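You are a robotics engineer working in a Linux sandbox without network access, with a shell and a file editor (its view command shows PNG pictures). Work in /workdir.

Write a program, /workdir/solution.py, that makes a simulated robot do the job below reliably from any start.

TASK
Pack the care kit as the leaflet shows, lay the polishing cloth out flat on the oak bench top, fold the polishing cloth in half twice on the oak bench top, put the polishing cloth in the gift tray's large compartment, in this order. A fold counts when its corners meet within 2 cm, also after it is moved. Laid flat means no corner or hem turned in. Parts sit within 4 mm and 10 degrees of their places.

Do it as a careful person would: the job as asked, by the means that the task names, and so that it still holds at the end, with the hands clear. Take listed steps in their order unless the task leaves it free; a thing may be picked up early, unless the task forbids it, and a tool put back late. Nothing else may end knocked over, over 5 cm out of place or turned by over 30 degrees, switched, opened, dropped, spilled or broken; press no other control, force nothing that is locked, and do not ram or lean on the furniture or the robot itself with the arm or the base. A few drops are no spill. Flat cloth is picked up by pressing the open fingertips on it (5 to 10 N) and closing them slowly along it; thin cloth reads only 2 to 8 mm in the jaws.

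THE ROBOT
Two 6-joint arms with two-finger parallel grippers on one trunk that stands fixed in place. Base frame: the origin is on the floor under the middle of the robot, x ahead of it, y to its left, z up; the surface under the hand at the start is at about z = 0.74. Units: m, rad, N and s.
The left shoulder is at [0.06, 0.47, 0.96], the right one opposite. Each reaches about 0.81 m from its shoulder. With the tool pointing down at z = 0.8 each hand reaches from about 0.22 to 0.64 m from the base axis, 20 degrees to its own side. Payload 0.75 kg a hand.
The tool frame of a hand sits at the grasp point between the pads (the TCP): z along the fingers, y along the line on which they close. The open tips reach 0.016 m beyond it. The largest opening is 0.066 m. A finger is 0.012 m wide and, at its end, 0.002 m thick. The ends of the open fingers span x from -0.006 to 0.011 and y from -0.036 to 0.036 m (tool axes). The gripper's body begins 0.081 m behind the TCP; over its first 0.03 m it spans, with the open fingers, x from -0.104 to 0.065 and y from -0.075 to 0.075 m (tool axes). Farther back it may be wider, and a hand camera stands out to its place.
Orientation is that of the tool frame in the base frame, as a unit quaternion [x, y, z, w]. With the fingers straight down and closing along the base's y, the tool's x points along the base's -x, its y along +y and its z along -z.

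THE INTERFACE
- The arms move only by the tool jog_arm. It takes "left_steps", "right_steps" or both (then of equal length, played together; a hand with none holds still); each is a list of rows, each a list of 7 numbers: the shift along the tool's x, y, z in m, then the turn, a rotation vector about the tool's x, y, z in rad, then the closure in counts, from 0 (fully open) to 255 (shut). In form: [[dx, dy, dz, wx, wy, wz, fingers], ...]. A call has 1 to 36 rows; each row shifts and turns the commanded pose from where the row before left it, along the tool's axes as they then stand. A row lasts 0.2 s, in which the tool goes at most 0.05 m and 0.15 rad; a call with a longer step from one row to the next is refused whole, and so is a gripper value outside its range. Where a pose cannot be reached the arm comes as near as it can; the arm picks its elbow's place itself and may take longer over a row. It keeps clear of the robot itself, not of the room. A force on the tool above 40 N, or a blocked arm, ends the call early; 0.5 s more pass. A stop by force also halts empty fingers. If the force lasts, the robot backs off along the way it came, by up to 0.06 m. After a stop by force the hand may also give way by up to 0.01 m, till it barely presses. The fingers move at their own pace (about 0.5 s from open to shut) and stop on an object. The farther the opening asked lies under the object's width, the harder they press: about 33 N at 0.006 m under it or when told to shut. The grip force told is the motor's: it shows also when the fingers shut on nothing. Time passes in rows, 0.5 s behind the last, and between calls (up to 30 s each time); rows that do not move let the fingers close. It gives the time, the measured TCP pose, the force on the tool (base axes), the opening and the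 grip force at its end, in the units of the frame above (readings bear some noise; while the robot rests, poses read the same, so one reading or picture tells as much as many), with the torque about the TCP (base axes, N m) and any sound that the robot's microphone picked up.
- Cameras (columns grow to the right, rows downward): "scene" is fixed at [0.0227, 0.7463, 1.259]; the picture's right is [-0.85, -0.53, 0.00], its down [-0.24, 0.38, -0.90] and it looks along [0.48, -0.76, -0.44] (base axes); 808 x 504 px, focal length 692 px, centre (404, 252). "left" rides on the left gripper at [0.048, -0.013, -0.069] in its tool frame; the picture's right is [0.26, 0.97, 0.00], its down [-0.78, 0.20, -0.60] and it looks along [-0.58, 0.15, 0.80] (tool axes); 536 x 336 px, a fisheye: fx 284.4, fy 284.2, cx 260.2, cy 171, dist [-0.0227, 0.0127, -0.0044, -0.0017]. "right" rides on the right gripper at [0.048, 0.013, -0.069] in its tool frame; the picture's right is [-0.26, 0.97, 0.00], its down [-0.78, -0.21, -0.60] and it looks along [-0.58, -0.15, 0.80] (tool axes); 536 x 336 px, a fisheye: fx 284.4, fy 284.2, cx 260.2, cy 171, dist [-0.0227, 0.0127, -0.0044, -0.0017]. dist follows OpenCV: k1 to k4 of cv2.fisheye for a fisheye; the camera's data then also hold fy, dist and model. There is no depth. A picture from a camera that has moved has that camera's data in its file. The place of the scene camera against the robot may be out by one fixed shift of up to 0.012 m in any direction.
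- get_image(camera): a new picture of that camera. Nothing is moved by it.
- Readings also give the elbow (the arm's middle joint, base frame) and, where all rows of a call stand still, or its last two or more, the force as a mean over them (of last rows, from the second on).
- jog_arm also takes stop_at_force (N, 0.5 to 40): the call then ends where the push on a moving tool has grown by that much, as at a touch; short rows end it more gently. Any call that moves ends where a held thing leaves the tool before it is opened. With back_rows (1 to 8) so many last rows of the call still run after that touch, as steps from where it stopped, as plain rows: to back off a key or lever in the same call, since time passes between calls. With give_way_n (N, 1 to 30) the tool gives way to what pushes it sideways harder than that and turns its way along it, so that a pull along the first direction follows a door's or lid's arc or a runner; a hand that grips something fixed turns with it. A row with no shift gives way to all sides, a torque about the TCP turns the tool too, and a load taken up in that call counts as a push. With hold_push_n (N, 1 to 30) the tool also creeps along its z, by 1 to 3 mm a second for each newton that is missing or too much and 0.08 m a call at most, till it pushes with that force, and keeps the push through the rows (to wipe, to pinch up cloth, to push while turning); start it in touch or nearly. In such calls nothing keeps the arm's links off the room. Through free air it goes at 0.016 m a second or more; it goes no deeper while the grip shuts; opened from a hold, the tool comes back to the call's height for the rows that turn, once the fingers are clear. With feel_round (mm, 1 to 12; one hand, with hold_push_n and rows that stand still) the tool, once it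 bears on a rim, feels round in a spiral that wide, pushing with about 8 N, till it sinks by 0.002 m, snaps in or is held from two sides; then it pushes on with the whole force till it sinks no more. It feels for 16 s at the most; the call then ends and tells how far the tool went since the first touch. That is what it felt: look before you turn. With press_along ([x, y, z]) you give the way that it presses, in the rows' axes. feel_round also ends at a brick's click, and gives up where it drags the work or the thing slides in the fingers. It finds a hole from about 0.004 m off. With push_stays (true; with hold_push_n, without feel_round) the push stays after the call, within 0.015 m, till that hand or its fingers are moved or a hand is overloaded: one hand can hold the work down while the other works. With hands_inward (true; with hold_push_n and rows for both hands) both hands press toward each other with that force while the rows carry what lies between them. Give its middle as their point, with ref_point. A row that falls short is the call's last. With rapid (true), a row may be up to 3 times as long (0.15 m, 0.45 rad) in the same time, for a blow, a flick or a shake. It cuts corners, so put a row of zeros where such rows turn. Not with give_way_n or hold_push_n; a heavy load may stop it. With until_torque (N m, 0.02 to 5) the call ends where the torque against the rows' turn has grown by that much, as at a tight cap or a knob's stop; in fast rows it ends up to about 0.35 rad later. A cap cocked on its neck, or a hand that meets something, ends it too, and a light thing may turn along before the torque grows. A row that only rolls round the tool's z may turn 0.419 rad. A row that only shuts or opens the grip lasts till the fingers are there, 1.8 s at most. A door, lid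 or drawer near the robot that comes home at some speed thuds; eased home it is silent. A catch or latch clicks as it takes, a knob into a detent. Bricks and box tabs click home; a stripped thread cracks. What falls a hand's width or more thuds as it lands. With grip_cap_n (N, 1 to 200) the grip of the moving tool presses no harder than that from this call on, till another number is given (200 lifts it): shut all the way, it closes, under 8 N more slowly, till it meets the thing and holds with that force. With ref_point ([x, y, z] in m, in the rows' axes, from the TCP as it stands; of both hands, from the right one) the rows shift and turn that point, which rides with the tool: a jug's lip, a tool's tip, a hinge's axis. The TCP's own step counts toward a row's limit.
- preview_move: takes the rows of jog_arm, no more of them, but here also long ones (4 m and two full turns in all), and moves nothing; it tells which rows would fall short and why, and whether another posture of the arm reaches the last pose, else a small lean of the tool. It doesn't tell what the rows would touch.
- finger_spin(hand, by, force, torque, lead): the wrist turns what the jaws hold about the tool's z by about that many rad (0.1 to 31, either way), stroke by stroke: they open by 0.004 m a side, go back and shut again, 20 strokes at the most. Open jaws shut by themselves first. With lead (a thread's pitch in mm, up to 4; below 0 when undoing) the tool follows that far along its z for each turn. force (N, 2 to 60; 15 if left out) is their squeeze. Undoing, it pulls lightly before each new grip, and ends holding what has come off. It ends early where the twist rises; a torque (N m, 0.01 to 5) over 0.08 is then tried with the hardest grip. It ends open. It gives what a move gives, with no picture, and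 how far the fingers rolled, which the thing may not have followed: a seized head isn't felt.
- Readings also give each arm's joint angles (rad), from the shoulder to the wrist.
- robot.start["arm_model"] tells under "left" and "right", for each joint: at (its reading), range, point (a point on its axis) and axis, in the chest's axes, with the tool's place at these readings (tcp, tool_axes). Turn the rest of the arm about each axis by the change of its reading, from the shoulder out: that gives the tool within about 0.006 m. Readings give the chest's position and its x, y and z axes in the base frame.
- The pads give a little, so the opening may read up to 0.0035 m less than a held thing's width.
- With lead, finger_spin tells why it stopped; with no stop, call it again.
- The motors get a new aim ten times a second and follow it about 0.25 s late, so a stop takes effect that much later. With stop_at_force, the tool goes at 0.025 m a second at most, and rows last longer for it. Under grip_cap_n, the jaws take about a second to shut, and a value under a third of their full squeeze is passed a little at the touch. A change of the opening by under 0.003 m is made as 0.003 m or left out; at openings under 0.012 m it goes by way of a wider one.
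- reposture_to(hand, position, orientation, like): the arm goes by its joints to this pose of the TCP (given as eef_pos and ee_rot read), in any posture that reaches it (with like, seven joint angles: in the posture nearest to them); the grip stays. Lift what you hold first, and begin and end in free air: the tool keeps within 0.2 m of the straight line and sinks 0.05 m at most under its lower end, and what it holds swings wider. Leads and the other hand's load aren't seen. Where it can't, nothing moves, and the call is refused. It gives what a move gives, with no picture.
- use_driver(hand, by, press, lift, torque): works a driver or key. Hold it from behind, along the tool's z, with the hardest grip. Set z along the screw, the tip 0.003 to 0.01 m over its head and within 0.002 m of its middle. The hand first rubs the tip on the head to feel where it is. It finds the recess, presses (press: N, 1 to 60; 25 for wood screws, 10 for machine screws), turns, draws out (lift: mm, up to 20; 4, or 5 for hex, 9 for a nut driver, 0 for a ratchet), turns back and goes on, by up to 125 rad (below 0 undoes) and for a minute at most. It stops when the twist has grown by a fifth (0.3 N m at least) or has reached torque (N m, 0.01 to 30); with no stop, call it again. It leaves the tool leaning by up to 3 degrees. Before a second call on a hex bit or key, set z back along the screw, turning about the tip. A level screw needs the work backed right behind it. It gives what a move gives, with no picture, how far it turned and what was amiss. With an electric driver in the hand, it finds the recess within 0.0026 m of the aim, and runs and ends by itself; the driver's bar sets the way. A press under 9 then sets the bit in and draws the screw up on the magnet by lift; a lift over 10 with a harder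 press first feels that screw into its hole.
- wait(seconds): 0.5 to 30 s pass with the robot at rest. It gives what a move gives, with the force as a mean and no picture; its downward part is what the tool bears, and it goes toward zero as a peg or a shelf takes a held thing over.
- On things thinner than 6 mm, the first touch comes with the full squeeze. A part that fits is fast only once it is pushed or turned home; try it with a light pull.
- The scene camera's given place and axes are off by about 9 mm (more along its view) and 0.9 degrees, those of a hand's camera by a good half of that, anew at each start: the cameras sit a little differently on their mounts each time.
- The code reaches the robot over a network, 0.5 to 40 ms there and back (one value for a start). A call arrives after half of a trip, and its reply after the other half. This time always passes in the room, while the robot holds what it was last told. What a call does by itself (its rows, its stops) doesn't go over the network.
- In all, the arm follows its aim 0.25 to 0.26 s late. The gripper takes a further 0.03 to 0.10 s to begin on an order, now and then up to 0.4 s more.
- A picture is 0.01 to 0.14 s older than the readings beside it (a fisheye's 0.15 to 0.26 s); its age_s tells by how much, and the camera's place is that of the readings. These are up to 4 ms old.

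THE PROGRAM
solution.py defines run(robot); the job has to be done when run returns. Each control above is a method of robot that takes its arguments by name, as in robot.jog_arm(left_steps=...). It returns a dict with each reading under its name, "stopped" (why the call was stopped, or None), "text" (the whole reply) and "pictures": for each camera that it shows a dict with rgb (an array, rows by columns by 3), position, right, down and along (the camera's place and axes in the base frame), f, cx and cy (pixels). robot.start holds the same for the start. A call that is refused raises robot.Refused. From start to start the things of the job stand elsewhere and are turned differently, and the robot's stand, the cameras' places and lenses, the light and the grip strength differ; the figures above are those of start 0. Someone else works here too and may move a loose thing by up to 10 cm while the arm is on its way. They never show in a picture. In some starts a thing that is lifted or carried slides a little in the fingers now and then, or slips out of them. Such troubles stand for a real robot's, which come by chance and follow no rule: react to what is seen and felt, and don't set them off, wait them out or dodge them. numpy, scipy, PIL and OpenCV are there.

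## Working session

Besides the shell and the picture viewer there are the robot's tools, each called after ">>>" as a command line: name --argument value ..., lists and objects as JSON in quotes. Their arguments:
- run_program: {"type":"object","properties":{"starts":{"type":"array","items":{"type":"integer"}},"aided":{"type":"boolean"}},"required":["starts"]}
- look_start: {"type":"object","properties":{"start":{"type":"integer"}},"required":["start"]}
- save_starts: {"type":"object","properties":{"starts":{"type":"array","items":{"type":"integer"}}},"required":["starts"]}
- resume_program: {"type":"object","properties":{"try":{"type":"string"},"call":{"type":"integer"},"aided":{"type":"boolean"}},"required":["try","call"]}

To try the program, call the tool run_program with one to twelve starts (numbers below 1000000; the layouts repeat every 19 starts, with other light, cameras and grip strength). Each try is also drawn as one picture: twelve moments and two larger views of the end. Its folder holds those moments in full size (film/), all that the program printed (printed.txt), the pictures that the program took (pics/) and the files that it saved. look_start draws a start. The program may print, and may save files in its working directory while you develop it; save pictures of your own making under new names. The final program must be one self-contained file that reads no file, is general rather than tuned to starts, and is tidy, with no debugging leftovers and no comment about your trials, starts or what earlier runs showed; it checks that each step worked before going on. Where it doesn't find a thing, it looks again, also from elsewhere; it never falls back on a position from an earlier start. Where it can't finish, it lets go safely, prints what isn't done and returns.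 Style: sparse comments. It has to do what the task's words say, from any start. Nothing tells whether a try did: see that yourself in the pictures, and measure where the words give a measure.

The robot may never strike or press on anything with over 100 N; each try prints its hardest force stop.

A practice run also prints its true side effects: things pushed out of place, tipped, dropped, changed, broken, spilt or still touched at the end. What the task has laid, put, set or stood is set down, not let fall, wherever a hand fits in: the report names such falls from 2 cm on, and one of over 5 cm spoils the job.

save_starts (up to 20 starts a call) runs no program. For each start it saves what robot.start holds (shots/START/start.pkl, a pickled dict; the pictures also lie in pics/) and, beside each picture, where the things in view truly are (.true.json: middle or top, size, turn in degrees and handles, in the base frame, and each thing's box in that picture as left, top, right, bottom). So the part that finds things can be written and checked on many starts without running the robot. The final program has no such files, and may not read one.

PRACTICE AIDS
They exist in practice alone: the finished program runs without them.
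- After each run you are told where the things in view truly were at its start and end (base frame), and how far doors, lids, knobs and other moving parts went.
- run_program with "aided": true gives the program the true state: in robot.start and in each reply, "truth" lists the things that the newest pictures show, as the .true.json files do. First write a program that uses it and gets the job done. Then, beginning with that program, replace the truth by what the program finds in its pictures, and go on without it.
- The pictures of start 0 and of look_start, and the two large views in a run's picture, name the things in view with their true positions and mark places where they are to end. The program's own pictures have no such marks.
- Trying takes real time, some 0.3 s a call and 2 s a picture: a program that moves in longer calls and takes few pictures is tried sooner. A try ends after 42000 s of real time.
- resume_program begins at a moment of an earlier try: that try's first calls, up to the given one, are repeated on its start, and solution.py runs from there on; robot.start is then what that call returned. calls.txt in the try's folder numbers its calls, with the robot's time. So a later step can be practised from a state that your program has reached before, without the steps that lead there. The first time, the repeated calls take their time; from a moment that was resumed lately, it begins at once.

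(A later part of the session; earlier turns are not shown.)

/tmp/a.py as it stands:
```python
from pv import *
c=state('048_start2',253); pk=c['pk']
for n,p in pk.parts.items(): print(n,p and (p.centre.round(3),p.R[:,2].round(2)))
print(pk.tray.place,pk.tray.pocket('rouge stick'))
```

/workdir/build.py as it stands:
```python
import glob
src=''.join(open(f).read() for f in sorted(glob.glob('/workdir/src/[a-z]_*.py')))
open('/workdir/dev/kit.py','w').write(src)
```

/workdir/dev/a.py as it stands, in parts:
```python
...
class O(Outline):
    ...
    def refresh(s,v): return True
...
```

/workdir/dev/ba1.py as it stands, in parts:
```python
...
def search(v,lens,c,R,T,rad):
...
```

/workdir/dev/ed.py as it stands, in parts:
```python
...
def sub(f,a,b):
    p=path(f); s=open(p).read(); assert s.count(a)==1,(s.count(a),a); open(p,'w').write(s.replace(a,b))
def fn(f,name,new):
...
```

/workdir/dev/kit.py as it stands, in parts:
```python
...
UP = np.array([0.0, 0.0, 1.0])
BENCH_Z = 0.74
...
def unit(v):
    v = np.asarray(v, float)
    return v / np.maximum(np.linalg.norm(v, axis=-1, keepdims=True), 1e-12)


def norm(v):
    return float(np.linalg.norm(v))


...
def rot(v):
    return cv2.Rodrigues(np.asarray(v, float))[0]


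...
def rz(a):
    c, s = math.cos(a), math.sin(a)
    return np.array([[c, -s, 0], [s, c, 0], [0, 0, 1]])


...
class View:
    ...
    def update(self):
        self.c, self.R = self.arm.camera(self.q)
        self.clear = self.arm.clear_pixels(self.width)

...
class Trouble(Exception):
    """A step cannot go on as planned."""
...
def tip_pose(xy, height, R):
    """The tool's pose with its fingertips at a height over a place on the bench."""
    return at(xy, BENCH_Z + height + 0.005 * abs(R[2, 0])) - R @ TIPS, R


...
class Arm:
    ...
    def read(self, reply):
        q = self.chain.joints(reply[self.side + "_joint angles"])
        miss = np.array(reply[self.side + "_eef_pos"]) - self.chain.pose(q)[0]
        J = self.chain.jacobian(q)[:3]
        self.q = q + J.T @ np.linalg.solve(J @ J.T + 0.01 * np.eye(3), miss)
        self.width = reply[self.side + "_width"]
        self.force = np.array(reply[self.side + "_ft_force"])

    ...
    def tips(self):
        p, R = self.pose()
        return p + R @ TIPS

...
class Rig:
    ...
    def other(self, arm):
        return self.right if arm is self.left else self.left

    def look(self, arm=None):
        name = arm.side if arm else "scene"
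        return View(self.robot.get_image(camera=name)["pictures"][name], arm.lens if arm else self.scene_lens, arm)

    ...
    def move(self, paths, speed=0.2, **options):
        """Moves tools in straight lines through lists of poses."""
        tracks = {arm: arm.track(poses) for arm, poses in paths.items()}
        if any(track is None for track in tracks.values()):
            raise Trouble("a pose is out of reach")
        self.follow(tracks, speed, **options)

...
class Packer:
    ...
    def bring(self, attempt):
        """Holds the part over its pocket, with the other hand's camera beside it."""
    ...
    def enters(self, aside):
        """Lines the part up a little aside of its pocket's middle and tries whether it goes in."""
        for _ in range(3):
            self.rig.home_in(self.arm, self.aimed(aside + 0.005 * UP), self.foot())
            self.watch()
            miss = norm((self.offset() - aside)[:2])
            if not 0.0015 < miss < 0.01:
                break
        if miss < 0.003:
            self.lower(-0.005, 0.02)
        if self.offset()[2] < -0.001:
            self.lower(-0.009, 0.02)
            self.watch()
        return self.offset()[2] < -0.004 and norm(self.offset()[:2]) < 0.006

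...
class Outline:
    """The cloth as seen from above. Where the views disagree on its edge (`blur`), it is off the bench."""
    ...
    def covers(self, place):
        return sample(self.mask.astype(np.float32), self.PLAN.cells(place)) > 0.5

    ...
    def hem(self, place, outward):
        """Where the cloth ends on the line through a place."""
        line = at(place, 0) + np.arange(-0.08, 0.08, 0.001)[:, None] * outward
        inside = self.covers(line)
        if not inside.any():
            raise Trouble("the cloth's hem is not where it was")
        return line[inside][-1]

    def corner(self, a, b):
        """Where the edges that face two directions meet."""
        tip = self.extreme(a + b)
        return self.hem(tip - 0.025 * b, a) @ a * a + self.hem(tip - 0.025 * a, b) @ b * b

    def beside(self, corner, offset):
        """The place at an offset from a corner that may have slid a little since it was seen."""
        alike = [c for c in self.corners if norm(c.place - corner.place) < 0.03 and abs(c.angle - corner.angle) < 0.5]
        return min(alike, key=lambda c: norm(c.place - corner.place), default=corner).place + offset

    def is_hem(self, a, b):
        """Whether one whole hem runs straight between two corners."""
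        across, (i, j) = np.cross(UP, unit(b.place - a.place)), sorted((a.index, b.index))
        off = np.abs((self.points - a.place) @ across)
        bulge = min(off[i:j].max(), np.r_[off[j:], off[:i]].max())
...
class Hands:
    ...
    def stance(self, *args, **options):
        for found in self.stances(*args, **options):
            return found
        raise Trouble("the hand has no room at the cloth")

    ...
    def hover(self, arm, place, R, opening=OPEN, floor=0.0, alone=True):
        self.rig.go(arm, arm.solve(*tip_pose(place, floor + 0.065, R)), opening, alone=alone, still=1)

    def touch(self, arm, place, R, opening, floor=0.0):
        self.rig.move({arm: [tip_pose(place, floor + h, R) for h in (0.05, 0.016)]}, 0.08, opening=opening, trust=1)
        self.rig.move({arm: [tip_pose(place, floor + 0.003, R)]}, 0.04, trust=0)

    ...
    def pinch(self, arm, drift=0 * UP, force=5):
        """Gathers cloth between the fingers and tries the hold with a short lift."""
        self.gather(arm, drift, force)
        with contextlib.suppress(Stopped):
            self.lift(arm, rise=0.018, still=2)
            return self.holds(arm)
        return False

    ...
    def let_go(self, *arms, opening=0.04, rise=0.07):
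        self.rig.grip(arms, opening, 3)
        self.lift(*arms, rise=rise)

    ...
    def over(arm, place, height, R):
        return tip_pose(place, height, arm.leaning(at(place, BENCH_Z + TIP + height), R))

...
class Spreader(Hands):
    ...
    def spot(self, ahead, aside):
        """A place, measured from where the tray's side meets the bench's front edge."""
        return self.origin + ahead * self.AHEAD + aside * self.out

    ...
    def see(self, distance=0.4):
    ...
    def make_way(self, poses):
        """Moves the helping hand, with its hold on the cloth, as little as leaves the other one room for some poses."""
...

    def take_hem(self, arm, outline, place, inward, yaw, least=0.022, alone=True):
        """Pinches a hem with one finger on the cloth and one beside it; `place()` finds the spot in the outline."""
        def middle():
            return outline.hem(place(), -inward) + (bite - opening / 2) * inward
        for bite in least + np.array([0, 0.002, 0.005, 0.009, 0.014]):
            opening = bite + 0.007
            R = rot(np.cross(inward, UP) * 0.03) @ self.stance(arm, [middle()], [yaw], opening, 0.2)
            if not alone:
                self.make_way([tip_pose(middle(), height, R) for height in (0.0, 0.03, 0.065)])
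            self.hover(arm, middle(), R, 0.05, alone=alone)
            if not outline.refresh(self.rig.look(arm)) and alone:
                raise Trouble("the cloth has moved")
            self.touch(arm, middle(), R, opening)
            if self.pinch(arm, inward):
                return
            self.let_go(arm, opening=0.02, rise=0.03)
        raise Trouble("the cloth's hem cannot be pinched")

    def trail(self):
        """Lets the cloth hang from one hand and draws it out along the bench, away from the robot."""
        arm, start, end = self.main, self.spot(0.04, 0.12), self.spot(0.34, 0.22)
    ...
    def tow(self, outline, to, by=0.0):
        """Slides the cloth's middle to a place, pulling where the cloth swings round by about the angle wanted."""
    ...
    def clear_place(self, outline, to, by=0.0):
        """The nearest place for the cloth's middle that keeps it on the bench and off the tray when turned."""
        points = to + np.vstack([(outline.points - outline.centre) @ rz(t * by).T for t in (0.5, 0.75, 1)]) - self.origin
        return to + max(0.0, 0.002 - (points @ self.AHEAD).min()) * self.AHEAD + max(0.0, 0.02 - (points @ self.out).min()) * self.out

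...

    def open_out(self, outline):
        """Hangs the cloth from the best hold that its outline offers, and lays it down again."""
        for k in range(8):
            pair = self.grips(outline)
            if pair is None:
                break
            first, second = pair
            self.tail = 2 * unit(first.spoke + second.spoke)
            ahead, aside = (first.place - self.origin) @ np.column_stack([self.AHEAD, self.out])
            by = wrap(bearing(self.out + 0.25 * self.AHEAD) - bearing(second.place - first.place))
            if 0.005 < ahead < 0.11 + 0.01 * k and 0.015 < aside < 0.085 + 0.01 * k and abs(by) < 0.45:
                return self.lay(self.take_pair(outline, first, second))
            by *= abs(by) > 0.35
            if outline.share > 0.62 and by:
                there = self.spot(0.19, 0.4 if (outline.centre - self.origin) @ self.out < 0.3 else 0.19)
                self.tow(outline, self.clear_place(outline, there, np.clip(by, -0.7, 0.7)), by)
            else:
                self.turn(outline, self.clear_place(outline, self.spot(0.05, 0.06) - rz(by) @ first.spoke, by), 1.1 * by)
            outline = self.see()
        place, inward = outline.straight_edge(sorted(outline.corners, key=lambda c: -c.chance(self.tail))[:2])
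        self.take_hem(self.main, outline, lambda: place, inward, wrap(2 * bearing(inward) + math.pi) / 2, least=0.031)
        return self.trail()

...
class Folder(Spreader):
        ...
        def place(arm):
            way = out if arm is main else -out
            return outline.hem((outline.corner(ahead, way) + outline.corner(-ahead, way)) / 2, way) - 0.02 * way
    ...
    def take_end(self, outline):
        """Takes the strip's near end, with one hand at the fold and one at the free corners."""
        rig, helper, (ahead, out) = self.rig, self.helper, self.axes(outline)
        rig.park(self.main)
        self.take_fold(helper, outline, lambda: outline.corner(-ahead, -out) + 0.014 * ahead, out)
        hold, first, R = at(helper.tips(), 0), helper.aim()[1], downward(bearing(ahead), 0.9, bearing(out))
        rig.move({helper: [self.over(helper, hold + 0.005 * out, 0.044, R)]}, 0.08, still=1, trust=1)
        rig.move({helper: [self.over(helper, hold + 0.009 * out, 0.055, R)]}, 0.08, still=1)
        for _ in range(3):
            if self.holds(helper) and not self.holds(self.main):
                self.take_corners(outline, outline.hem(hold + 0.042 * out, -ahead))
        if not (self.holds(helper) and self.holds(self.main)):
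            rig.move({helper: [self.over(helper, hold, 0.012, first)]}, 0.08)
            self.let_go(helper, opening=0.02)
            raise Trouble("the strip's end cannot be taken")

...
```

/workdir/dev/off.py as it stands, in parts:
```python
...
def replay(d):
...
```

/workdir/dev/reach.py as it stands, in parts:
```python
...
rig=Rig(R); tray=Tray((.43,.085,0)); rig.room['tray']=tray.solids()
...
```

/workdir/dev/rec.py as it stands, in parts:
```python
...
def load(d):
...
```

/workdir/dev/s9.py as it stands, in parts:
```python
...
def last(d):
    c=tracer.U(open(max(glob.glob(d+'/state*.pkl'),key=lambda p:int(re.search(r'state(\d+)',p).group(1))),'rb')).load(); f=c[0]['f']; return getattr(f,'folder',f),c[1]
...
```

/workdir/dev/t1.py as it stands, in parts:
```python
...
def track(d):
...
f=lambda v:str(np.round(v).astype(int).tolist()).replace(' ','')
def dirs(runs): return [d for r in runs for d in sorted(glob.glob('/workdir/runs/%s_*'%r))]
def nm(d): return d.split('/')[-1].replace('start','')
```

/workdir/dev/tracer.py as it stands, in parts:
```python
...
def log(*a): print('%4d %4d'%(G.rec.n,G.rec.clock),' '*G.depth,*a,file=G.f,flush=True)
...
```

```bash
cd /workdir/dev; cat tracer.py; cat ed.py; sed -n 1,60p ../runs/114_start3/log.txt | cut -c1-220
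```

```text
"""dev harness: traces kit methods into log.txt, saves states for resuming"""
import sys,os,re,time,pickle,functools,traceback,io; sys.path[:0]=['/workdir/dev']
import kit
from kit import *
from rec import Rec
np.set_printoptions(precision=4,suppress=True,linewidth=200)
class G: rec=None; depth=0; T={}; off=np.zeros(3); f=None; ctx={}; base=0
def mm(v): return np.round(np.asarray(v)*1000).astype(int).tolist()
def log(*a): print('%4d %4d'%(G.rec.n,G.rec.clock),' '*G.depth,*a,file=G.f,flush=True)
def truth(n):
    for t in G.rec.truth or []: G.T[t['name']]=t
    return G.T.get(n)
def cloth():
    c=truth('polishing cloth')
    return '' if not c else '%s %.2f'%(str(mm(np.array(c['own_corners'])+G.off-[0,0,.74])).replace(' ',''),c['lies_open'])
def start_no(): return int(re.search(r'start(\d+)',os.getcwd()).group(1))
class P(pickle.Pickler):
    def persistent_id(s,o):
        if isinstance(o,Rec): return 'rec'
        if isinstance(o,View): return 'view'
kit.Lens.__getstate__=lambda s:{k:v for k,v in s.__dict__.items() if k!='grid'}
def _set(s,d): s.__dict__.update(d); s.grid=s.rays(np.dstack(np.meshgrid(np.arange(s.shape[1]),np.arange(s.shape[0]))))
kit.Lens.__setstate__=_set
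class U(pickle.Unpickler):
    def persistent_load(s,k): return G.rec if k=='rec' else None
def save():
    with open('state%d.pkl'%G.rec.n,'wb') as f: P(f).dump((G.ctx,G.off,G.T))
def restore(d,n):
    G.ctx,G.off,G.T=U(open('/workdir/runs/%s/state%d.pkl'%(d,n),'rb')).load(); G.rec.n=n; return G.ctx
def begin(robot):
    G.rec=Rec(robot); G.f=open('log.txt','w'); return G.rec
def brief(r):
    if isinstance(r,Outline): return 'share %.2f'%r.share+(' c%s short %d '%(mm(r.centre[:2]),r.shortfall()[0]*1000) if r.share>.04 else '')
    if isinstance(r,Basket): return '%s %.0f'%(mm(r.place[:2]),math.degrees(r.yaw))
    if isinstance(r,np.ndarray): return str(mm(r)) if r.size<4 else ''
    if isinstance(r,Arm): return r.side
    if isinstance(r,(bool,np.bool_,str)): return str(r)
    if isinstance(r,float): return '%.3f'%r
    if hasattr(r,'brief'): return r.brief()
    return ''
def trace(cls,names,saving=(),state=cloth):
    for n in names.split():
        def w(fn,n=n):
            @functools.wraps(fn)
            def g(s,*a,**k):
                if n in saving: save()
                n0=G.rec.n; G.depth+=1; tag=G.rec.tag; G.rec.tag=n
                try: r=fn(s,*a,**k)
                except Exception as e:
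                    G.depth-=1; G.rec.tag=tag; log('%s@%d'%(n,n0),'RAISED',repr(e)[:110]); raise
                G.depth-=1; G.rec.tag=tag; log('%s@%d'%(n,n0),brief(a[0]) if a and isinstance(a[0],(Arm,str)) else '',brief(r),'w%.1f/%.1f'%tuple(x.width*1000 for x in s.rig.arms),state()); return r
            return g
        setattr(cls,n,w(getattr(cls,n)))
_follow=Rig.follow
def follow(s,tracks,*a,**k):
    for arm,t in tracks.items():
        t=[arm.goal]+list(t)
        if len(t)==2: t=list(np.linspace(t[0],t[1],6))
        t=t[::max(1,len(t)//12)]+t[-1:]
        pts=np.vstack([p+np.vstack([finger_points(round(arm.width,3)),HAND_BODY])@R.T for p,R in map(arm.pose,t)])
        for n,so in s.room.items():
            if n not in('bench','unseen') and so and n not in G.ctx.get('quiet',()):
                g=min(x.gaps(pts).min() for x in so)
                if g<.003: log('  near',arm.side,n,round(g*1000))
    T={a:[a.goal]+list(tracks.get(a,[a.goal]*len(next(iter(tracks.values()))))) for a in s.arms}
    g=min(s.apart(s.left,a,b) for a,b in list(zip(T[s.left],T[s.right]))[::3])
    if g<0: log('  arms apart',round(g*1000))
    try: return _follow(s,tracks,*a,**k)
    except Stopped as e: log('  stopped',str(e)[:100]); raise
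Rig.follow=follow
def guarded(fn):
    def run(robot):
        try: fn(robot)
        except Exception as ex:
            log('EXC',repr(ex),[(f.name,f.lineno) for f in traceback.extract_tb(ex.__traceback__) if f.name!='g'][1:])
    return run
def cached(rig):
    """calibration and bench of starts 0-18 from the stored survey"""
    E,pl,T=pickle.load(open('/workdir/tmp/cal%d.pkl'%start_no(),'rb')); bench,basket=pickle.load(open('/workdir/tmp/bench%d.pkl'%start_no(),'rb'))
    for a in rig.arms: a.errors=E[a.side]
    tray=Tray(pl); G.off=at(pl[:2]-T['gift tray']['centre'][:2],0); G.T=T
    rig.room.update(bench.solids,tray=tray.solids(),basket=basket.solids())
    return tray,bench,basket
def resume(robot,d,n,call=None):
    begin(robot); c=restore(d,n); rig=c['f'].rig
    if call:
        G.rec.n=call
        for a in rig.arms: a.read(robot.start); a.rest(); a.opening=0 if a.width<.02 else a.width
    return c
def pic(*cs):
    for c in cs or ['scene']: G.rec.get_image(camera=c)
    log('pic',*[mm(a.tips()-[0,0,.74]) for a in G.ctx['f'].rig.arms],cloth())
def stepwise(rig,*cs):
    mv=rig.move
    def move(paths,*a,**k):
        for i in range(len(next(iter(paths.values())))):
            mv({x:p[i:i+1] for x,p in paths.items()},*a,**k); pic(*cs)
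    rig.move=move
"""ed.sub(file,old,new); ed.fn(file,name,new_source) replaces a def (method or function)"""
import re,glob
def path(f): return glob.glob('/workdir/src/%s_*.py'%f)[0] if len(f)==1 else f
def sub(f,a,b):
    p=path(f); s=open(p).read(); assert s.count(a)==1,(s.count(a),a); open(p,'w').write(s.replace(a,b))
def fn(f,name,new):
    p=path(f); L=open(p).read().split('\n')
    I=[i for i,l in enumerate(L) if re.match(r'\s*(def|class) %s\b'%name,l)]; assert len(I)==1,(name,I); i=I[0]
    ind=len(L[i])-len(L[i].lstrip()); j=i+1
    while j<len(L) and (not L[j].strip() or len(L[j])-len(L[j].lstrip())>ind): j+=1
    while not L[j-1].strip(): j-=1
    while L[i-1].strip().startswith('@'): i-=1
    new=new.strip('\n').split('\n') if new.strip() else []
    if not new:
        while not L[i-1].strip(): i-=1
    open(p,'w').write('\n'.join(L[:i]+new+L[j:]))
   4    9   see_basket@0  [472, -457] -16 w66.0/66.0 [[588,-398,41],[410,-365,5],[366,-519,5],[547,-542,7]] 0.40
  11   24    see@4  share 0.45 c[484, -463] short 78  w66.0/66.0 [[588,-398,41],[410,-365,5],[366,-519,5],[547,-542,7]] 0.40
  15   33      see_basket@11  [470, -457] -16 w66.0/66.0 [[588,-398,41],[410,-365,5],[366,-519,5],[547,-542,7]] 0.40
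  23   48      see_basket@21  [433, -517] -0 w66.0/66.0 [[528,-428,42],[347,-442,5],[347,-609,5],[527,-577,5]] 0.42
  23   48     move_basket@11   w66.0/66.0 [[528,-428,42],[347,-442,5],[347,-609,5],[527,-577,5]] 0.42
  29   60     pinch right True 3.4 [-68, 28, -22]
  34   74     see_basket@32  [433, -517] -0 w66.0/66.0 [[461,-170,2],[342,-111,7],[371,-322,1],[490,-301,1]] 0.35
  34   74    draw_out@11  [433, -517] -0 w66.0/66.0 [[461,-170,2],[342,-111,7],[371,-322,1],[490,-301,1]] 0.35
  40   83    see@34  share 0.32 c[420, -215] short 101  w66.0/66.0 [[461,-170,2],[342,-111,7],[371,-322,1],[490,-301,1]] 0.35
  42   88     see_basket@40  [433, -517] -0 w66.0/66.0 [[461,-170,2],[342,-111,7],[371,-322,1],[490,-301,1]] 0.35
  52  109     see_basket@48  [708, -477] -0 w66.0/65.9 [[461,-170,2],[342,-111,7],[371,-322,1],[490,-301,1]] 0.35
  52  109    move_basket@40   w66.0/65.9 [[461,-170,2],[342,-111,7],[371,-322,1],[490,-301,1]] 0.35
  58  118    see@52  share 0.32 c[421, -215] short 102  w66.0/65.9 [[461,-170,2],[342,-111,7],[371,-322,1],[490,-301,1]] 0.35
  63  131     turn@58   w66.0/65.9 [[464,-209,1],[488,-70,9],[298,-141,1],[335,-254,1]] 0.35
  69  140     see@63  share 0.33 c[413, -175] short 106  w66.0/65.9 [[464,-209,1],[488,-70,9],[298,-141,1],[335,-254,1]] 0.35
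  74  149     turn@69   w66.0/65.9 [[458,-193,1],[511,-66,5],[300,-104,1],[327,-220,1]] 0.36
  80  158     see@74  share 0.33 c[412, -151] short 104  w66.0/65.9 [[458,-193,1],[511,-66,5],[300,-104,1],[327,-220,1]] 0.36
  88  173      pinch left True 2.7 [-6, 13, 4]
  88  173     take_hem@80 left  w2.7/65.9 [[458,-194,1],[502,-62,5],[325,-107,22],[325,-229,1]] 0.34
  96  186      pinch right True 2.2 [1, -14, 14]
  96  186     take_hem@88 right  w2.7/2.2 [[458,-194,1],[513,-69,1],[328,-43,28],[348,-217,33]] 0.39
 107  211      see@100  share 0.89 c[356, -226] short 20  w30.0/66.0 [[501,-359,1],[486,-88,1],[231,-97,-24],[221,-356,-4]] 0.95
 112  221      tow@107   w30.0/11.6 [[610,-358,1],[595,-83,1],[320,-93,2],[331,-357,7]] 0.99
 112  221     lay@96   w30.0/11.6 [[610,-358,1],[595,-83,1],[320,-93,2],[331,-357,7]] 0.99
 112  221    open_out@58   w30.0/11.6 [[610,-358,1],[595,-83,1],[320,-93,2],[331,-357,7]] 0.99
 120  233    see@112  share 0.94 c[458, -221] short 15  w30.0/66.0 [[610,-358,1],[595,-83,1],[320,-93,2],[331,-357,7]] 0.99
 125  244    smooth@120 right  w30.0/11.6 [[610,-357,1],[595,-83,1],[320,-90,2],[331,-357,7]] 1.00
 133  255    see@125  share 0.95 c[457, -221] short 13  w30.0/66.0 [[610,-357,1],[595,-83,1],[320,-90,2],[331,-357,7]] 1.00
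 138  265    tow@133   w30.0/11.7 [[549,-343,1],[548,-73,1],[271,-63,4],[271,-333,7]] 1.00
 144  274    see@138  share 0.95 c[402, -201] short 14  w30.0/65.6 [[549,-343,1],[548,-73,1],[271,-63,4],[271,-333,7]] 1.00
 144  274   spread@4  share 0.95 c[402, -201] short 14  w30.0/65.6 [[549,-343,1],[548,-73,1],[271,-63,4],[271,-333,7]] 1.00
 155  306    take_midline@144   w1.9/2.2 [[523,-346,1],[532,-71,1],[289,-67,7],[292,-338,7]] 0.86
 156  306    pinched
 160  318    release [288, -76, 15] [518, -78, 10] [[541,-200,1],[262,-196,2],[268,-199,5],[539,-199,9]] 0.50
 162  321   first_fold@144   w25.3/25.2 [[538,-201,1],[259,-195,2],[265,-199,5],[535,-200,9]] 0.50
 171  336   see@162  share 0.49 c[397, -135] short 78  w25.3/65.6 [[538,-201,1],[259,-195,2],[265,-199,5],[535,-200,9]] 0.50
 171  336   F1 [[3, -1, -8], [-6, 4, -3]]
 179  354   size [152, 285] 0.49 
 184  364     turn@179   w25.3/65.6 [[619,-231,1],[340,-234,2],[346,-238,6],[617,-230,9]] 0.50
 190  372     see@184  share 0.48 c[475, -169] short 78  w25.3/65.6 [[619,-231,1],[340,-234,2],[346,-238,6],[617,-230,9]] 0.50
 190  372    shift@179  share 0.48 c[475, -169] short 78  w25.3/65.6 [[619,-231,1],[340,-234,2],[346,-238,6],[617,-230,9]] 0.50
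 196  386     take_fold@191 left  w2.3/65.6 [[619,-231,1],[342,-238,2],[348,-242,5],[617,-230,9]] 0.50
 203  403     take_corners@198   w2.2/2.5 [[615,-231,1],[344,-242,12],[349,-244,13],[613,-230,9]] 0.48
 203  403    take_end@190   w2.2/2.5 [[615,-231,1],[344,-242,12],[349,-244,13],[613,-230,9]] 0.48
 213  417    release [420, -107, 21] [400, -191, 14] [[416,-232,1],[417,-224,25],[417,-226,17],[413,-226,7]] 0.25
 215  420   second_fold@179   w18.3/17.8 [[414,-232,1],[415,-230,8],[416,-230,4],[411,-227,3]] 0.27
 222  433   see@215  share 0.25 c[365, -149] short 105  w18.3/66.0 [[414,-232,1],[415,-230,8],[416,-230,4],[411,-227,3]] 0.27
 222  433   F2 [[-3, 5, 2], [2, 2, 3], [1, 2, 7]] 6 7
 226  440   size [140, 146] 0.25 
 235  458     turn@230   w18.3/66.0 [[312,-327,1],[313,-326,8],[315,-328,4],[316,-323,3]] 0.26
 241  466     see@235  share 0.25 c[379, -257] short 105  w18.3/66.0 [[312,-327,1],[313,-326,8],[315,-328,4],[316,-323,3]] 0.26
 241  466    shift@230  share 0.25 c[379, -257] short 105  w18.3/66.0 [[312,-327,1],[313,-326,8],[315,-328,4],[316,-323,3]] 0.26
 246  474    take_fold@241 right  w18.3/7.8 [[312,-329,1],[313,-325,10],[315,-329,4],[316,-325,3]] 0.26
 249  482   stow@226   w18.3/30.0 [[324,7,6],[322,16,15],[325,6,9],[330,9,8]] 0.27
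 255  492   see@249  share 0.26 c[388, 80] short 104  w18.3/66.0 [[324,7,6],[322,16,15],[325,6,9],[330,9,8]] 0.27
 255  492   IN [[6, 2, 2], [1, -1, 3], [-2, 9, 9]] 11 13
 255  492   size [149, 154] 0.26 gap 6
 257  496      near right tray 3
 258  500      near right tray 3
 259  502   pat@255   w18.3/5.1 [[325,7,6],[322,15,14],[325,6,9],[330,9,8]] 0.27
```

```bash
cd /workdir/dev; cat off.py ev.py u9.py; cat t1.py
```

```text
import re,sys,pickle,time,glob,json; sys.path[:0]=['/workdir/dev','/workdir']
from kit import *
from rec import load
from mont import montage
np.set_printoptions(precision=4,suppress=True,linewidth=200)
def replay(d):
    L=load(d); st=L[0][3]
    if 'arm_model' not in st or len(st['pictures'])<3: st=pickle.load(open('/workdir/shots/%d/start.pkl'%int(re.search(r'start(\d+)',d).group(1)),'rb'))
    arms={s:Arm(st,s) for s in('left','right')}; V=[]
    for n,name,kw,r,tag in L:
        if 'left_eef_pos' in r:
            for a in arms.values(): a.read(r)
        if name=='get_image' and kw['camera']!='scene':
            a=arms[kw['camera']]; v=View(r['pictures'][a.side],a.lens,a); v.n=n; v.truth=r.get('truth'); v.tag=tag; V.append(v)
    return L,arms,V
def bgr(v): return v.rgb[...,::-1].clip(0,255).astype(np.uint8).copy()
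"""ev.py cols scale RUN starts(a,b) 'pattern:offs[:which]' ... : pictures relative to the last picture before a log line"""
from off import *
import re
ims=[];lab=[]
for k in sys.argv[4].split(','):
    d='/workdir/runs/%s_start%s'%(sys.argv[3],k); P=[(n,r['pictures']) for n,name,kw,r,tag in load(d) if name=='get_image']
    for spec in sys.argv[5:]:
        pat,offs,*w=spec.split(':'); N=[int(l.split()[0]) for l in open(d+'/log.txt') if re.search(pat,l)]
        if not N: continue
        i=max(i for i,(n,_) in enumerate(P) if n<=N[int(w[0]) if w else -1])
        for o in map(int,offs.split(',')):
            n,ps=P[min(i+o,len(P)-1)]
            for c,p in ps.items():
                im=p['rgb'][...,::-1]; im=cv2.resize(im[60:250,430:733],(536,336)) if c=='scene' else im
                ims.append((255*(im/255)**.75).astype(np.uint8)); lab.append('%s:%d'%(k,n))
montage(ims,'/workdir/tmp/m.png',int(sys.argv[1]),float(sys.argv[2]),lab)
"""u9.py TAG idx RUNS : rectified close-ups + thin edge filter"""
from off import *
import t1
from s9 import last
ims=[];labs=[];tag=sys.argv[1]; I=list(map(int,sys.argv[2].split(',')))
def edges(v):
    g=np.log(v.rgb.sum(-1)+20); g=cv2.GaussianBlur(g,(0,0),1.0)
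    gxx,gyy,gxy=[cv2.Sobel(g,cv2.CV_32F,a,b,ksize=3)/4 for a,b in((2,0),(0,2),(1,1))]
    return np.abs(gxx+gyy)/2+np.hypot((gxx-gyy)/2,gxy)
for d in t1.dirs(sys.argv[3:]):
    f,off=last(d); L,arms,V=replay(d)
    for x in f.rig.arms: arms[x.side].errors=x.errors
    vs=[v for v in V if v.tag==tag]
    if len(vs)<=max(I): continue
    for v in [vs[i] for i in I]:
        v.update(); c=[x for x in t1.track(d) if x['n']==v.n][0]['c']/1000; m=c[np.argmin(np.linalg.norm(c[:,:2]-v.c[:2],axis=1))]
        u=np.clip(v.pixels(m+[0,0,.74]).astype(int),[50,50],[486,286]); s=np.s_[u[1]-50:u[1]+50,u[0]-50:u[0]+50]
        a=cv2.resize(bgr(v)[s],None,fx=2,fy=2,interpolation=cv2.INTER_CUBIC); e=cv2.resize((edges(v)[s]*6000).clip(0,255).astype(np.uint8),None,fx=2,fy=2); e=cv2.cvtColor(e,cv2.COLOR_GRAY2BGR)
        for p in c: cv2.circle(e,tuple(((v.pixels(p+[0,0,.74])-u+50)*2).astype(int).tolist()),2,(0,255,0),-1)
        ims+=[a,e]; labs+=[t1.nm(d),'%d'%(1000*norm(v.c-m-[0,0,.74]))]
montage(ims,'/workdir/tmp/m.png',8,1,labs)
"""t1.py RUNS: caches per call (n,name,tag,tips L,R,widths,corners,tray) into runs/*/track.pkl"""
from off import *
import tracer,os
def quick(d):
    out=[]
    for p in [d+'/log.pkl']+sorted(glob.glob(d+'/log_*.pkl')):
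      with open(p,'rb') as f:
        while True:
            try: x=pickle.load(f)
            except Exception: break
            x[3].pop('pictures'); out.append(x)
    return out
def track(d):
    if os.path.exists(d+'/track.pkl'): return pickle.load(open(d+'/track.pkl','rb'))
    ctx,off,_=tracer.U(open(max(glob.glob(d+'/state*.pkl'),key=lambda p:(len(p),p)),'rb')).load(); f=ctx['f']; f=getattr(f,'folder',f); T={}; X=[]
    for k,name,kw,rep,tag in quick(d):
        for t in rep.get('truth') or []: T[t['name']]=t
        if 'left_eef_pos' in rep:
            for a in f.rig.arms: a.read(rep)
        c=T.get('polishing cloth'); tr=T.get('gift tray')
        X.append(dict(n=k,name=name,tag=tag,arms=''.join(s[0] for s in('left','right') if s+'_steps' in kw),push=kw.get('hold_push_n'),tips=[1000*(a.tips()-[0,0,.74]) for a in f.rig.arms],R=[a.pose()[1] for a in f.rig.arms],w=[1000*a.width for a in f.rig.arms],F=[a.force for a in f.rig.arms],
          c=None if not c else 1000*(np.array(c['own_corners'])+off-[0,0,.74]),fresh=any(t['name']=='polishing cloth' for t in rep.get('truth') or []),tray=tr and (np.array(tr['centre'][:2])*1000,tr.get('turn',tr.get('turn_deg'))),stopped=rep.get('stopped'),cloth=c))
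    pickle.dump(X,open(d+'/track.pkl','wb')); return X
f=lambda v:str(np.round(v).astype(int).tolist()).replace(' ','')
def dirs(runs): return [d for r in runs for d in sorted(glob.glob('/workdir/runs/%s_*'%r))]
def nm(d): return d.split('/')[-1].replace('start','')
```

```bash
cd /workdir/dev; for d in ../runs/11[1-4]_*; do echo -n "${d##*/}: "; grep -E "pinch right True|take_midline@|take_fold@[0-9]* left|take_corners@| F1 | F2 " $d/log.txt | awk '/pinch/{printf "p%s ",$6;next} /take_/{for(i=1;i<=NF;i++) if($i ~ /^w[0-9]/) {sub(/@.*/,"",$3); printf "%s%s ",substr($3,6,1),substr($i,2)}; next} / F1 /{$1=$2="";gsub(/ /,""); printf "%s ",$0; next} {printf "F2=%s ",$NF}'; echo; done | sed 's/_start/:/' | cut -c1-170
```

```text
111:0: p2.7 p2.2 m2.3/2.7 F1[[-4,-6,-8],[-11,4,-1]] f2.3/65.9 F2=22 
111:10: p4.1 p2.4 m2.6/2.9 F1[[-2,-1,-4],[-5,1,-4]] f8.6/66.0 F2=15 
111:11: p3.6 p1.7 m2.2/1.7 F1[[9,30,-1],[6,5,-2]] f2.2/66.1 F2=32 
111:12: p3.2 p2.2 m2.4/2.2 F1[[1,-2,-9],[-8,1,-7]] f2.5/65.8 F2=18 
111:13: p3.1 p2.0 m2.3/2.3 F1[[-5,-3,-3],[-5,4,-1]] f2.3/65.9 F2=13 
111:14: p3.2 p1.9 m2.3/2.5 F1[[0,-1,-6],[-3,1,-10]] f2.1/65.9 F2=12 
111:15: p3.6 p2.1 m2.1/2.7 F1[[-2,-2,-2],[-8,3,-3]] f2.1/65.5 F2=37 
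111:16: p3.1 p2.2 m1.9/2.2 F1[[-2,-2,-7],[-13,1,-13]] f2.4/66.0 p1.9 
111:17: p3.0 p1.8 m1.8/2.0 F1[[-1,-6,-4],[-4,4,-1]] f2.2/65.5 F2=15 
111:3: p4.4 p1.8 m2.3/2.2 F1[[1,-4,-5],[0,8,-5]] f2.3/65.5 F2=17 
111:4: p3.2 p1.9 m2.1/2.7 F1[[-1,-5,-6],[-8,0,-7]] f2.1/65.9 F2=18 
111:7: p3.4 p1.9 p2.8 m2.2/2.2 F1[[-9,0,-11],[-5,18,0]] f2.8/66.0 F2=27 
112:100: p3.9 p2.0 m2.0/2.0 F1[[-10,-28,-9],[-15,3,-7]] p2.7 p2.0 p2.3 p2.0 p2.0 p2.0 
112:101: p3.2 p2.3 m2.3/2.3 F1[[4,-3,-7],[-6,2,-1]] f2.3/65.8 c2.3/2.3 F2=16 
112:102: p3.2 p1.8 m2.4/2.2 F1[[3,-1,-2],[-3,6,-3]] f2.0/65.6 c2.0/2.4 F2=13 
112:103: p3.4 p2.1 m2.6/2.2 F1[[-7,-5,-7],[-10,4,-2]] f2.4/65.9 c2.4/2.6 F2=9 
112:104: p3.1 p1.5 m2.2/2.2 F1[[0,0,-8],[-5,3,-2]] f2.1/65.5 c2.1/2.4 F2=13 
112:105: p3.9 p2.1 m2.7/2.1 F1[[3,-6,-7],[-7,-3,-12]] f2.1/66.0 c2.1/3.0 F2=21 
113:1: p3.2 p2.2 m2.2/2.4 F1[[-3,-3,-7],[-7,4,-5]] f2.4/65.9 c2.4/2.7 F2=13 
113:11: p4.2 p2.5 m2.0/2.8 F1[[1,-4,-9],[-7,2,-1]] f2.5/65.5 c2.5/2.5 F2=16 
113:15: p4.2 p1.9 m2.5/2.1 F1[[-2,-3,-8],[-9,1,-1]] f2.1/65.9 c2.1/2.5 F2=21 p2.1 p2.7 
113:16: p3.1 p2.6 m2.4/2.2 F1[[5,1,-11],[-4,1,1]] f2.2/66.0 c2.2/2.4 F2=14 p9.8 
113:17: p3.2 p2.0 m1.8/2.7 F1[[-4,-6,-5],[-6,9,0]] f3.2/66.0 c2.5/2.5 F2=15 
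113:18: p3.2 p2.1 m1.9/2.2 F1[[4,-1,-4],[-4,3,-1]] f2.2/66.0 c2.2/2.5 F2=8 
113:2: p3.1 p2.3 m1.6/2.3 F1[[-3,-4,-8],[8,32,-4]] p2.0 m2.0/2.3 F1[[2,-1,-7],[-1,11,3]] 
113:5: p3.4 p2.2 m2.2/2.2 F1[[3,3,-4],[2,1,-4]] f2.2/66.0 c2.2/2.3 F2=30 
113:6: p3.1 p1.2 p2.0 m2.7/2.3 F1[[9,-6,-2],[2,4,-2]] f2.3/65.5 c2.3/2.3 F2=21 
113:7: p2.8 p2.2 pcloth pcloth 
113:8: p3.7 p1.5 m1.9/2.2 F1[[0,-1,-2],[3,8,-7]] f2.2/65.7 c2.2/2.5 F2=16 
113:9: p3.4 p2.5 p1.7 m2.2/2.2 F1[[7,-11,0],[14,-4,1]] f2.2/66.1 c2.2/2.5 F2=28 
114:0: p2.7 p2.0 m2.0/2.1 F1[[1,-4,-9],[-7,3,-8]] f2.1/65.7 c2.1/2.5 F2=16 
114:10: p2.9 p1.9 m2.2/2.2 F1[[-3,-2,-5],[-11,0,-10]] f3.6/65.5 c3.1/3.4 F2=46 
114:12: p3.6 p2.3 m2.5/2.6 F1[[-5,-5,-10],[-12,6,-5]] f2.2/65.8 c2.2/2.6 F2=15 
114:13: p3.1 p2.0 p2.0 m2.3/2.0 F1[[-37,57,-3],[-35,5,-5]] p2.3 m2.0/2.3 F1[[-29,32,-3],[-34,4,-6]] f2.7/65.9 c2.7/7.0 F2=120 
114:15: p3.4 p2.1 m2.3/2.7 F1[[-2,-3,0],[-9,4,2]] f2.3/65.3 c2.3/2.5 F2=8 
114:16: p3.8 p2.4 m2.4/2.2 F1[[2,-4,-4],[-6,-1,-5]] f2.4/66.0 c2.2/2.4 F2=9 
114:2: p3.1 p2.0 m2.0/2.3 F1[[-2,2,-1],[-12,3,-3]] f2.7/65.9 c2.3/3.1 F2=12 
114:3: p3.4 p2.2 m1.9/2.2 F1[[3,-1,-8],[-6,4,-3]] f2.3/65.6 c2.2/2.5 F2=7 
114:4: p3.2 p2.1 m2.7/2.1 F1[[-1,-6,-6],[-12,3,-10]] f2.7/65.5 c2.7/1.9 F2=123 
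114:5: p3.1 p2.2 m1.9/2.2 F1[[-2,-3,-4],[-10,3,-6]] f2.3/65.4 c2.2/2.6 F2=10 
114:7: p3.7 p1.9 m2.5/2.5 F1[[-2,-7,-3],[-5,3,-5]] f2.5/66.0 c2.5/2.5 F2=25 
114:8: p3.1 p2.2 p2.5 
```

```bash
cd /workdir/dev; grep -E "turn@|see@|take_hem|pinch|lay@" ../runs/114_start8/log.txt | sed -n 3,28p | cut -c1-150; cat u8.py; cat a.py | head -70
```

```text
  44   95    see@38  share 0.32 c[427, -212] short 116  w66.0/66.0 [[445,-203,1],[350,-111,3],[372,-307,1],[491,-316,1]] 0.35
  64  140    see@58  share 0.32 c[427, -213] short 115  w66.0/65.4 [[445,-203,1],[350,-111,3],[372,-307,1],[491,-316,1]] 0.35
  69  154     turn@64   w66.0/65.4 [[426,-184,1],[402,-45,2],[296,-173,1],[350,-279,1]] 0.39
  75  162     see@69  share 0.36 c[415, -164] short 108  w66.0/65.4 [[426,-184,1],[402,-45,2],[296,-173,1],[350,-279,1]] 0.39
  80  171     turn@75   w66.0/65.4 [[431,-181,1],[402,-43,3],[302,-175,1],[357,-278,1]] 0.39
  86  179     see@80  share 0.37 c[420, -161] short 108  w66.0/65.4 [[431,-181,1],[402,-43,3],[302,-175,1],[357,-278,1]] 0.39
  91  188     turn@86   w66.0/65.4 [[431,-181,1],[402,-43,3],[302,-175,1],[357,-278,1]] 0.39
  97  197     see@91  share 0.37 c[420, -161] short 108  w66.0/65.4 [[431,-181,1],[402,-43,3],[302,-175,1],[357,-278,1]] 0.39
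 102  206     turn@97   w66.0/65.4 [[432,-181,1],[402,-43,3],[302,-176,1],[359,-278,1]] 0.39
 108  214     see@102  share 0.36 c[421, -162] short 109  w66.0/65.4 [[432,-181,1],[402,-43,3],[302,-176,1],[359,-278,1]] 0.39
 113  223     turn@108   w66.0/65.4 [[432,-181,1],[402,-43,3],[302,-176,1],[359,-278,1]] 0.39
 119  232     see@113  share 0.36 c[421, -161] short 109  w66.0/65.4 [[432,-181,1],[402,-43,3],[302,-176,1],[359,-278,1]] 0.39
 124  240     turn@119   w66.0/65.4 [[431,-181,1],[402,-43,2],[302,-176,1],[359,-278,1]] 0.39
 130  249     see@124  share 0.37 c[421, -161] short 109  w66.0/65.4 [[431,-181,1],[402,-43,2],[302,-176,1],[359,-278,1]] 0.39
 135  258     turn@130   w66.0/65.4 [[432,-178,1],[402,-41,3],[304,-177,1],[363,-278,1]] 0.39
 141  266     see@135  share 0.36 c[422, -159] short 108  w66.0/65.4 [[432,-178,1],[402,-41,3],[304,-177,1],[363,-278,1]] 0.39
 148  280      pinch left True 2.8 [-13, 15, 5]
 148  280     take_hem@141 left  w2.8/65.4 [[430,-180,1],[394,-42,3],[327,-172,12],[359,-283,1]] 0.38
 156  297      pinch right True 2.2 [-14, 43, -15]
 156  297     take_hem@148 right  w2.8/2.2 [[427,-173,1],[400,-33,3],[334,-100,36],[362,-218,1]] 0.32
 167  328      see@160  share 0.63 c[335, -235] short 100  w30.1/66.0 [[306,-348,1],[488,-180,4],[237,-84,-14],[291,-276,1]] 0.70
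 172  339     lay@156   w30.1/11.5 [[473,-347,1],[576,-125,4],[301,-128,1],[392,-277,1]] 0.82
 178  347    see@172  share 0.76 c[435, -237] short 79  w30.1/65.7 [[473,-347,1],[576,-125,4],[301,-128,1],[392,-277,1]] 0.82
 189  370    see@183  share 0.76 c[469, -423] short 79  w30.1/66.0 [[511,-534,1],[607,-306,4],[332,-318,1],[435,-465,1]] 0.83
 200  391    see@194  share 0.87 c[434, -234] short 79  w30.1/66.0 [[578,-375,1],[561,-104,4],[285,-118,1],[389,-270,1]] 0.92
 211  416    see@205  share 0.86 c[421, -430] short 80  w30.1/66.0 [[558,-577,1],[554,-304,4],[283,-300,2],[376,-460,1]] 0.92
"""rectified outline with truth corners: after draw_out (mode 0) or before pair pinch (1)"""
from off import *
import t1
from s9 import last
ims=[];labs=[];mode=int(sys.argv[1])
for d in t1.dirs(sys.argv[2:]):
    lines=open(d+'/log.txt').read().split('\n')
    try: f,off=last(d)
    except Exception: continue
    i=[i for i,l in enumerate(lines) if ('pinch left' if mode else 'draw_out@') in l]
    if not i or f is None: continue
    l=[l for l in lines[:i[0]] if ' see@' in l][-1] if mode else [l for l in lines[i[0]:] if ' see@' in l][0]
    n1,n0=int(l.split()[0]),int(re.search(r'see@(\d+)',l).group(1)); L,arms,V=replay(d)
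    for x in f.rig.arms: arms[x.side].errors=x.errors
    vs=[v for v in V if n0<v.n<=n1]; [v.update() for v in vs]; o=Outline(vs); c=[x for x in t1.track(d) if x['n']==n1][0]['c']/1000
    pl=Plan(o.centre[:2]-.16,o.centre[:2]+.16,.0016); im=pl.lay(vs[1],.742)[0]; 
    for v in vs[::2]: a,s=pl.lay(v,.742); m=~pl.lay(vs[1],.742)[1]&s; im[m]=a[m]
    im=im[:200,:200,::-1].clip(0,255).astype(np.uint8).copy(); P=lambda p:tuple(pl.cells(p).astype(int).tolist())
    for k in o.corners: cv2.circle(im,P(k.place),4,(255,255,0),1)
    for k,p in enumerate(c): cv2.circle(im,P(p),2,(0,255,0),-1); cv2.putText(im,str(k),P(p),0,.4,(255,255,255))
    ims.append(im); labs.append(t1.nm(d))
montage(ims,'/workdir/tmp/m.png',8,1,labs)
from stub import *
import kit; kit.cloth_tip=lambda v,p,w:p
import os
class O(Outline):
    def __init__(s,c,half,yaw=0):
        s.z=.742; s.blur=np.zeros(s.PLAN.shape,np.float32); s.trace(s.PLAN.fill(rectangle(c,yaw,np.array(half)))); s.hidden=[]
    def refresh(s,v): return True
    def slide(s,v,way,d,far): return lambda p:p-way*(s.extreme(way)[0]-.128-max(bench.front+.062,.29))
import kit; kit.find_tray=lambda *a:None
for k in (5,14):
    rig,tray,bench,basket=make(k); packed(rig,tray); rig.look=lambda a=None:None
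    f=Folder(rig,tray,bench,basket,-1); f.basket=Basket(f.spot(.47,.45),0.); rig.room['basket']=f.basket.solids()
    flat=lambda yaw=0,a=0,b=0:O(f.home+np.array([a+.12*yaw,b,0]),(.137,.137),yaw); strip=lambda yaw=0,a=0,b=0:O(f.spot(.475-f.origin[0]+a,.146+b),(.137,.069),yaw)
    f.see=lambda *a:(rig.park(f.helper),O(f.spot(.14,.23),(.07,.07)))[1]
    T={'pat':lambda:f.pat(O(at(tray.world([-.03,0,0]),0),(.066,.072)))}; f.shift=lambda o,*a:o
    for v in ((0,0,0),(.09,0,0),(-.09,0,0),(0,.011,0),(0,-.011,0),(0,0,.011),(0,0,-.011)):
        T['f1%s'%(v,)]=lambda v=v:f.first_fold(flat(*v)); T['f2%s'%(v,)]=lambda v=v:f.second_fold(strip(v[0]*.8,*v[1:]))
    T.update({'stow%s'%(v,):(lambda v=v:f.stow(O(f.spot(.125+v[0],.235+v[1]),(.07,.07),v[2]))) for v in itertools.product((-.03,.03),(-.03,.03),(-.25,.25))})
    T.update({'stowin%s'%(v,):(lambda v=v:f.stow(O(at(tray.world([-.035+v[0],v[1],0]),0),(.07,.07),v[2]))) for v in itertools.product((-.03,.03),(-.13,-.09,-.05),(-.2,.2))})
    def heap(d,by,a=.05,b=.06):
        o=O(f.home,(.1,.1)); p=f.spot(a,b); u=rz(by)@f.out; v=rz(by)@f.AHEAD
        o.trace(o.PLAN.fill([q[:2] for q in (p,p+d/2*u+.015*v,p+d*u,p+d*u+.1*v,p+d/2*u+.24*v,p+.1*v-.01*u)]))
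        c=[min(o.corners,key=lambda c:norm(c.place-q)) for q in (p,p+d*u)]; f.tow=lambda *a:None; w=f.take_pair(o,*c); f.lay(w)
    for v in itertools.product((.085,.11,.16),(-.2,.25,.69),(.02,.1)): T['pair%s'%(v,)]=lambda v=v:heap(*v)
    for i in range(4):
        for a,b in ((0,0),(.07,.03),(0,.24)): T['sm%s'%((i,a,b),)]=lambda i=i,o=flat(0,a,b):f.smooth(f.main,o.square()[i],unit(o.square()[i]-o.centre))
    for name,fn in T.items():
        if len(sys.argv)>1 and not re.match(sys.argv[1],name): continue
        try:
            rig.park(f.helper); rig.park(f.main); fn(); r=report(rig,.005)
            if r.get('apart',-9)>-7: del r['apart']
            if r: print(k,name,r)
        except Trouble as e:
            import traceback; print(k,name,e,getattr(Arm,'why',''),[(x.name,x.lineno) for x in traceback.extract_tb(e.__traceback__)][2:]); Arm.why=''; report(rig)
            for a in rig.arms: put(a,(a.chain.shoulder+[.27,-.05*a.outward,.07],downward(0)))
```

```bash
cd /workdir/dev; python3 - <<'EOF'
from ed import *
fn('k','beside','''
    def beside(self, corner, offset):
        """The place at an offset from a corner, which is followed if it has slid since it was seen."""
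        def unlike(other):
            return norm(other.place - corner.place) + 0.04 * sum(map(angle, other.legs, corner.legs))
        limit = 0.06 if self.covers(corner.place + 0.01 * unit(sum(corner.legs))) else 0.13
        corner.place = min((c for c in self.corners if unlike(c) < limit), key=unlike, default=corner).place
        return corner.place + offset
''')
fn('l','take_hem','''
    def take_hem(self, arm, outline, place, inward, yaw, least=0.022, alone=True):
        """Pinches a hem with one finger on the cloth and one beside it; `place()` finds the spot in the outline."""
        def middle():
            return outline.hem(place(), -inward) + (bite - 0.007) / 2 * inward
        for bite in least + np.array([0, 0.002, 0.003, 0.005, 0.009, 0.014]):
            opening, aim = bite + 0.007, middle()
            R = rot(np.cross(inward, UP) * 0.03) @ self.stance(arm, [aim], [yaw], opening, 0.2)
            if not alone:
                self.make_way([tip_pose(aim, height, R) for height in (0.0, 0.03, 0.065)])
            self.hover(arm, aim, R, 0.05, alone=alone)
            if not outline.refresh(self.rig.look(arm)) and alone:
                raise Trouble("the cloth has moved")
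            if norm(middle() - aim) < 0.025:
                self.touch(arm, middle(), R, opening)
                if self.pinch(arm, inward):
                    return
                self.let_go(arm, opening=0.02, rise=0.03)
        raise Trouble("the cloth's hem cannot be pinched")
''')
sub('l','''            by *= abs(by) > 0.35
            if outline.share > 0.62 and by:
                there = self.spot(0.19, 0.4 if (outline.centre - self.origin) @ self.out < 0.3 else 0.19)
                self.tow(outline, self.clear_place(outline, there, np.clip(by, -0.7, 0.7)), by)
            else:
                self.turn(outline, self.clear_place(outline, self.spot(0.05, 0.06) - rz(by) @ first.spoke, by), 1.1 * by)
            outline = self.see()
''','''            self.bring(outline, first, by)
            outline = self.see()
''')
sub('l','''    def open_out(self, outline):''','''    def bring(self, outline, corner, by):
        """Turns the cloth by about an angle, and slides a corner of it toward where the helping hand reaches."""
        def goal(turn):
            return self.clear_place(outline, near - rz(turn) @ corner.spoke, turn)
        near, there = self.spot(0.05, 0.06), self.spot(0.19, 0.4 if (outline.centre - self.origin) @ self.out < 0.3 else 0.19)
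        if outline.share > 0.62 and abs(by) > 0.35:
            self.tow(outline, self.clear_place(outline, there, np.clip(by, -0.7, 0.7)), by)
        else:
            turn = min(by + np.linspace(-0.35, 0.35, 15), key=lambda t: norm(goal(t) + rz(t) @ corner.spoke - near) + 0.03 * abs(t - by))
            self.turn(outline, goal(turn), 1.1 * turn)

    def open_out(self, outline):''')
sub('m','''        rig.move({helper: [self.over(helper, hold + 0.009 * out, 0.055, R)]}, 0.08, still=1)
''','''        for _ in range(3):
            if helper.tips()[2] < BENCH_Z + 0.048:
                rig.move({helper: [self.over(helper, hold + 0.009 * out, 0.055, R)]}, 0.08, still=1, trust=0.8)
''')
EOF
python3 ../build.py
cat > w2.py <<'EOF'
"""second corner tracking offline"""
from off import *
import t1
from s9 import last
for d in t1.dirs(sys.argv[1:]):
    lines=open(d+'/log.txt').read().split('\n')
    try: f,off=last(d)
    except Exception: continue
    i=[i for i,l in enumerate(lines) if 'pinch left' in l]
    if not i or f is None: continue
    l=[l for l in lines[:i[0]] if ' see@' in l][-1]; end=int([l for l in lines[i[0]:] if 'pinch right' in l or 'RAISED' in l][0].split()[0])
    n1,n0=int(l.split()[0]),int(re.search(r'see@(\d+)',l).group(1)); L,arms,V=replay(d)
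    for x in f.rig.arms: arms[x.side].errors=x.errors
    [v.update() for v in V if n0<v.n<end]; o=Outline([v for v in V if n0<v.n<=n1]); T={x['n']:x for x in t1.track(d)}
    c=T[n1]['c'][3]/1000; k=min(o.corners,key=lambda k:norm((k.place-c)[:2])); s='%s e0 %d'%(t1.nm(d),1000*norm((k.place-c)[:2]))
    for v in [v for v in V if n1<v.n<end and not T[v.n]['w'][v.arm.side=='right']<10]:
        o.refresh(v)
        if v.arm.side=='right': p=o.beside(k,0*UP); c1=T[v.n]['c'][3]/1000; s+=' moved %d err %d'%(1000*norm(c1-c),1000*norm((p-c1)[:2]))
    print(s,end=' | ')
EOF
timeout 550 python3 w2.py 113 114; for d in ../runs/114_*; do python3 - $d <<'EOF'
import sys,pickle,numpy as np
X=pickle.load(open(sys.argv[1]+'/track.pkl','rb'))
print([int(x['tips'][0][2]) for x in X if x['tag']=='take_end' and x['arms']=='l'],end=' ')
EOF
done
```

```text
113_1 e0 6 moved 0 err 5 | 113_11 e0 3 moved 5 err 4 | 113_15 e0 4 moved 1 err 3 | 113_16 e0 4 moved 5 err 3 | 113_17 e0 2 moved 0 err 2 | 113_18 e0 6 moved 1 err 5 | 113_2 e0 3 moved 4 err 5 | 113_5 e0 5 moved 10 err 5 | 113_6 e0 6 moved 1 err 4 | 113_7 e0 5 moved 2 err 4 | 113_8 e0 4 moved 3 err 3 | 113_9 e0 5 moved 65 err 64 | 114_0 e0 5 moved 11 err 2 | 114_10 e0 4 moved 11 err 5 | 114_12 e0 5 moved 13 err 4 | 114_13 e0 39 moved 0 err 34 | 114_15 e0 4 moved 6 err 3 | 114_16 e0 4 moved 5 err 2 | 114_2 e0 5 moved 15 err 4 | 114_3 e0 2 moved 9 err 4 | 114_4 e0 4 moved 10 err 5 | 114_5 e0 2 moved 5 err 4 | 114_7 e0 5 moved 8 err 4 | 114_8 e0 4 moved 80 err 8 | [15, 53] [13, 54] [18, 52] [18, 52] [17, 56] [19, 54] [20, 54] [17, 54] [31, 36] [16, 54] [20, 55] [] 
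```

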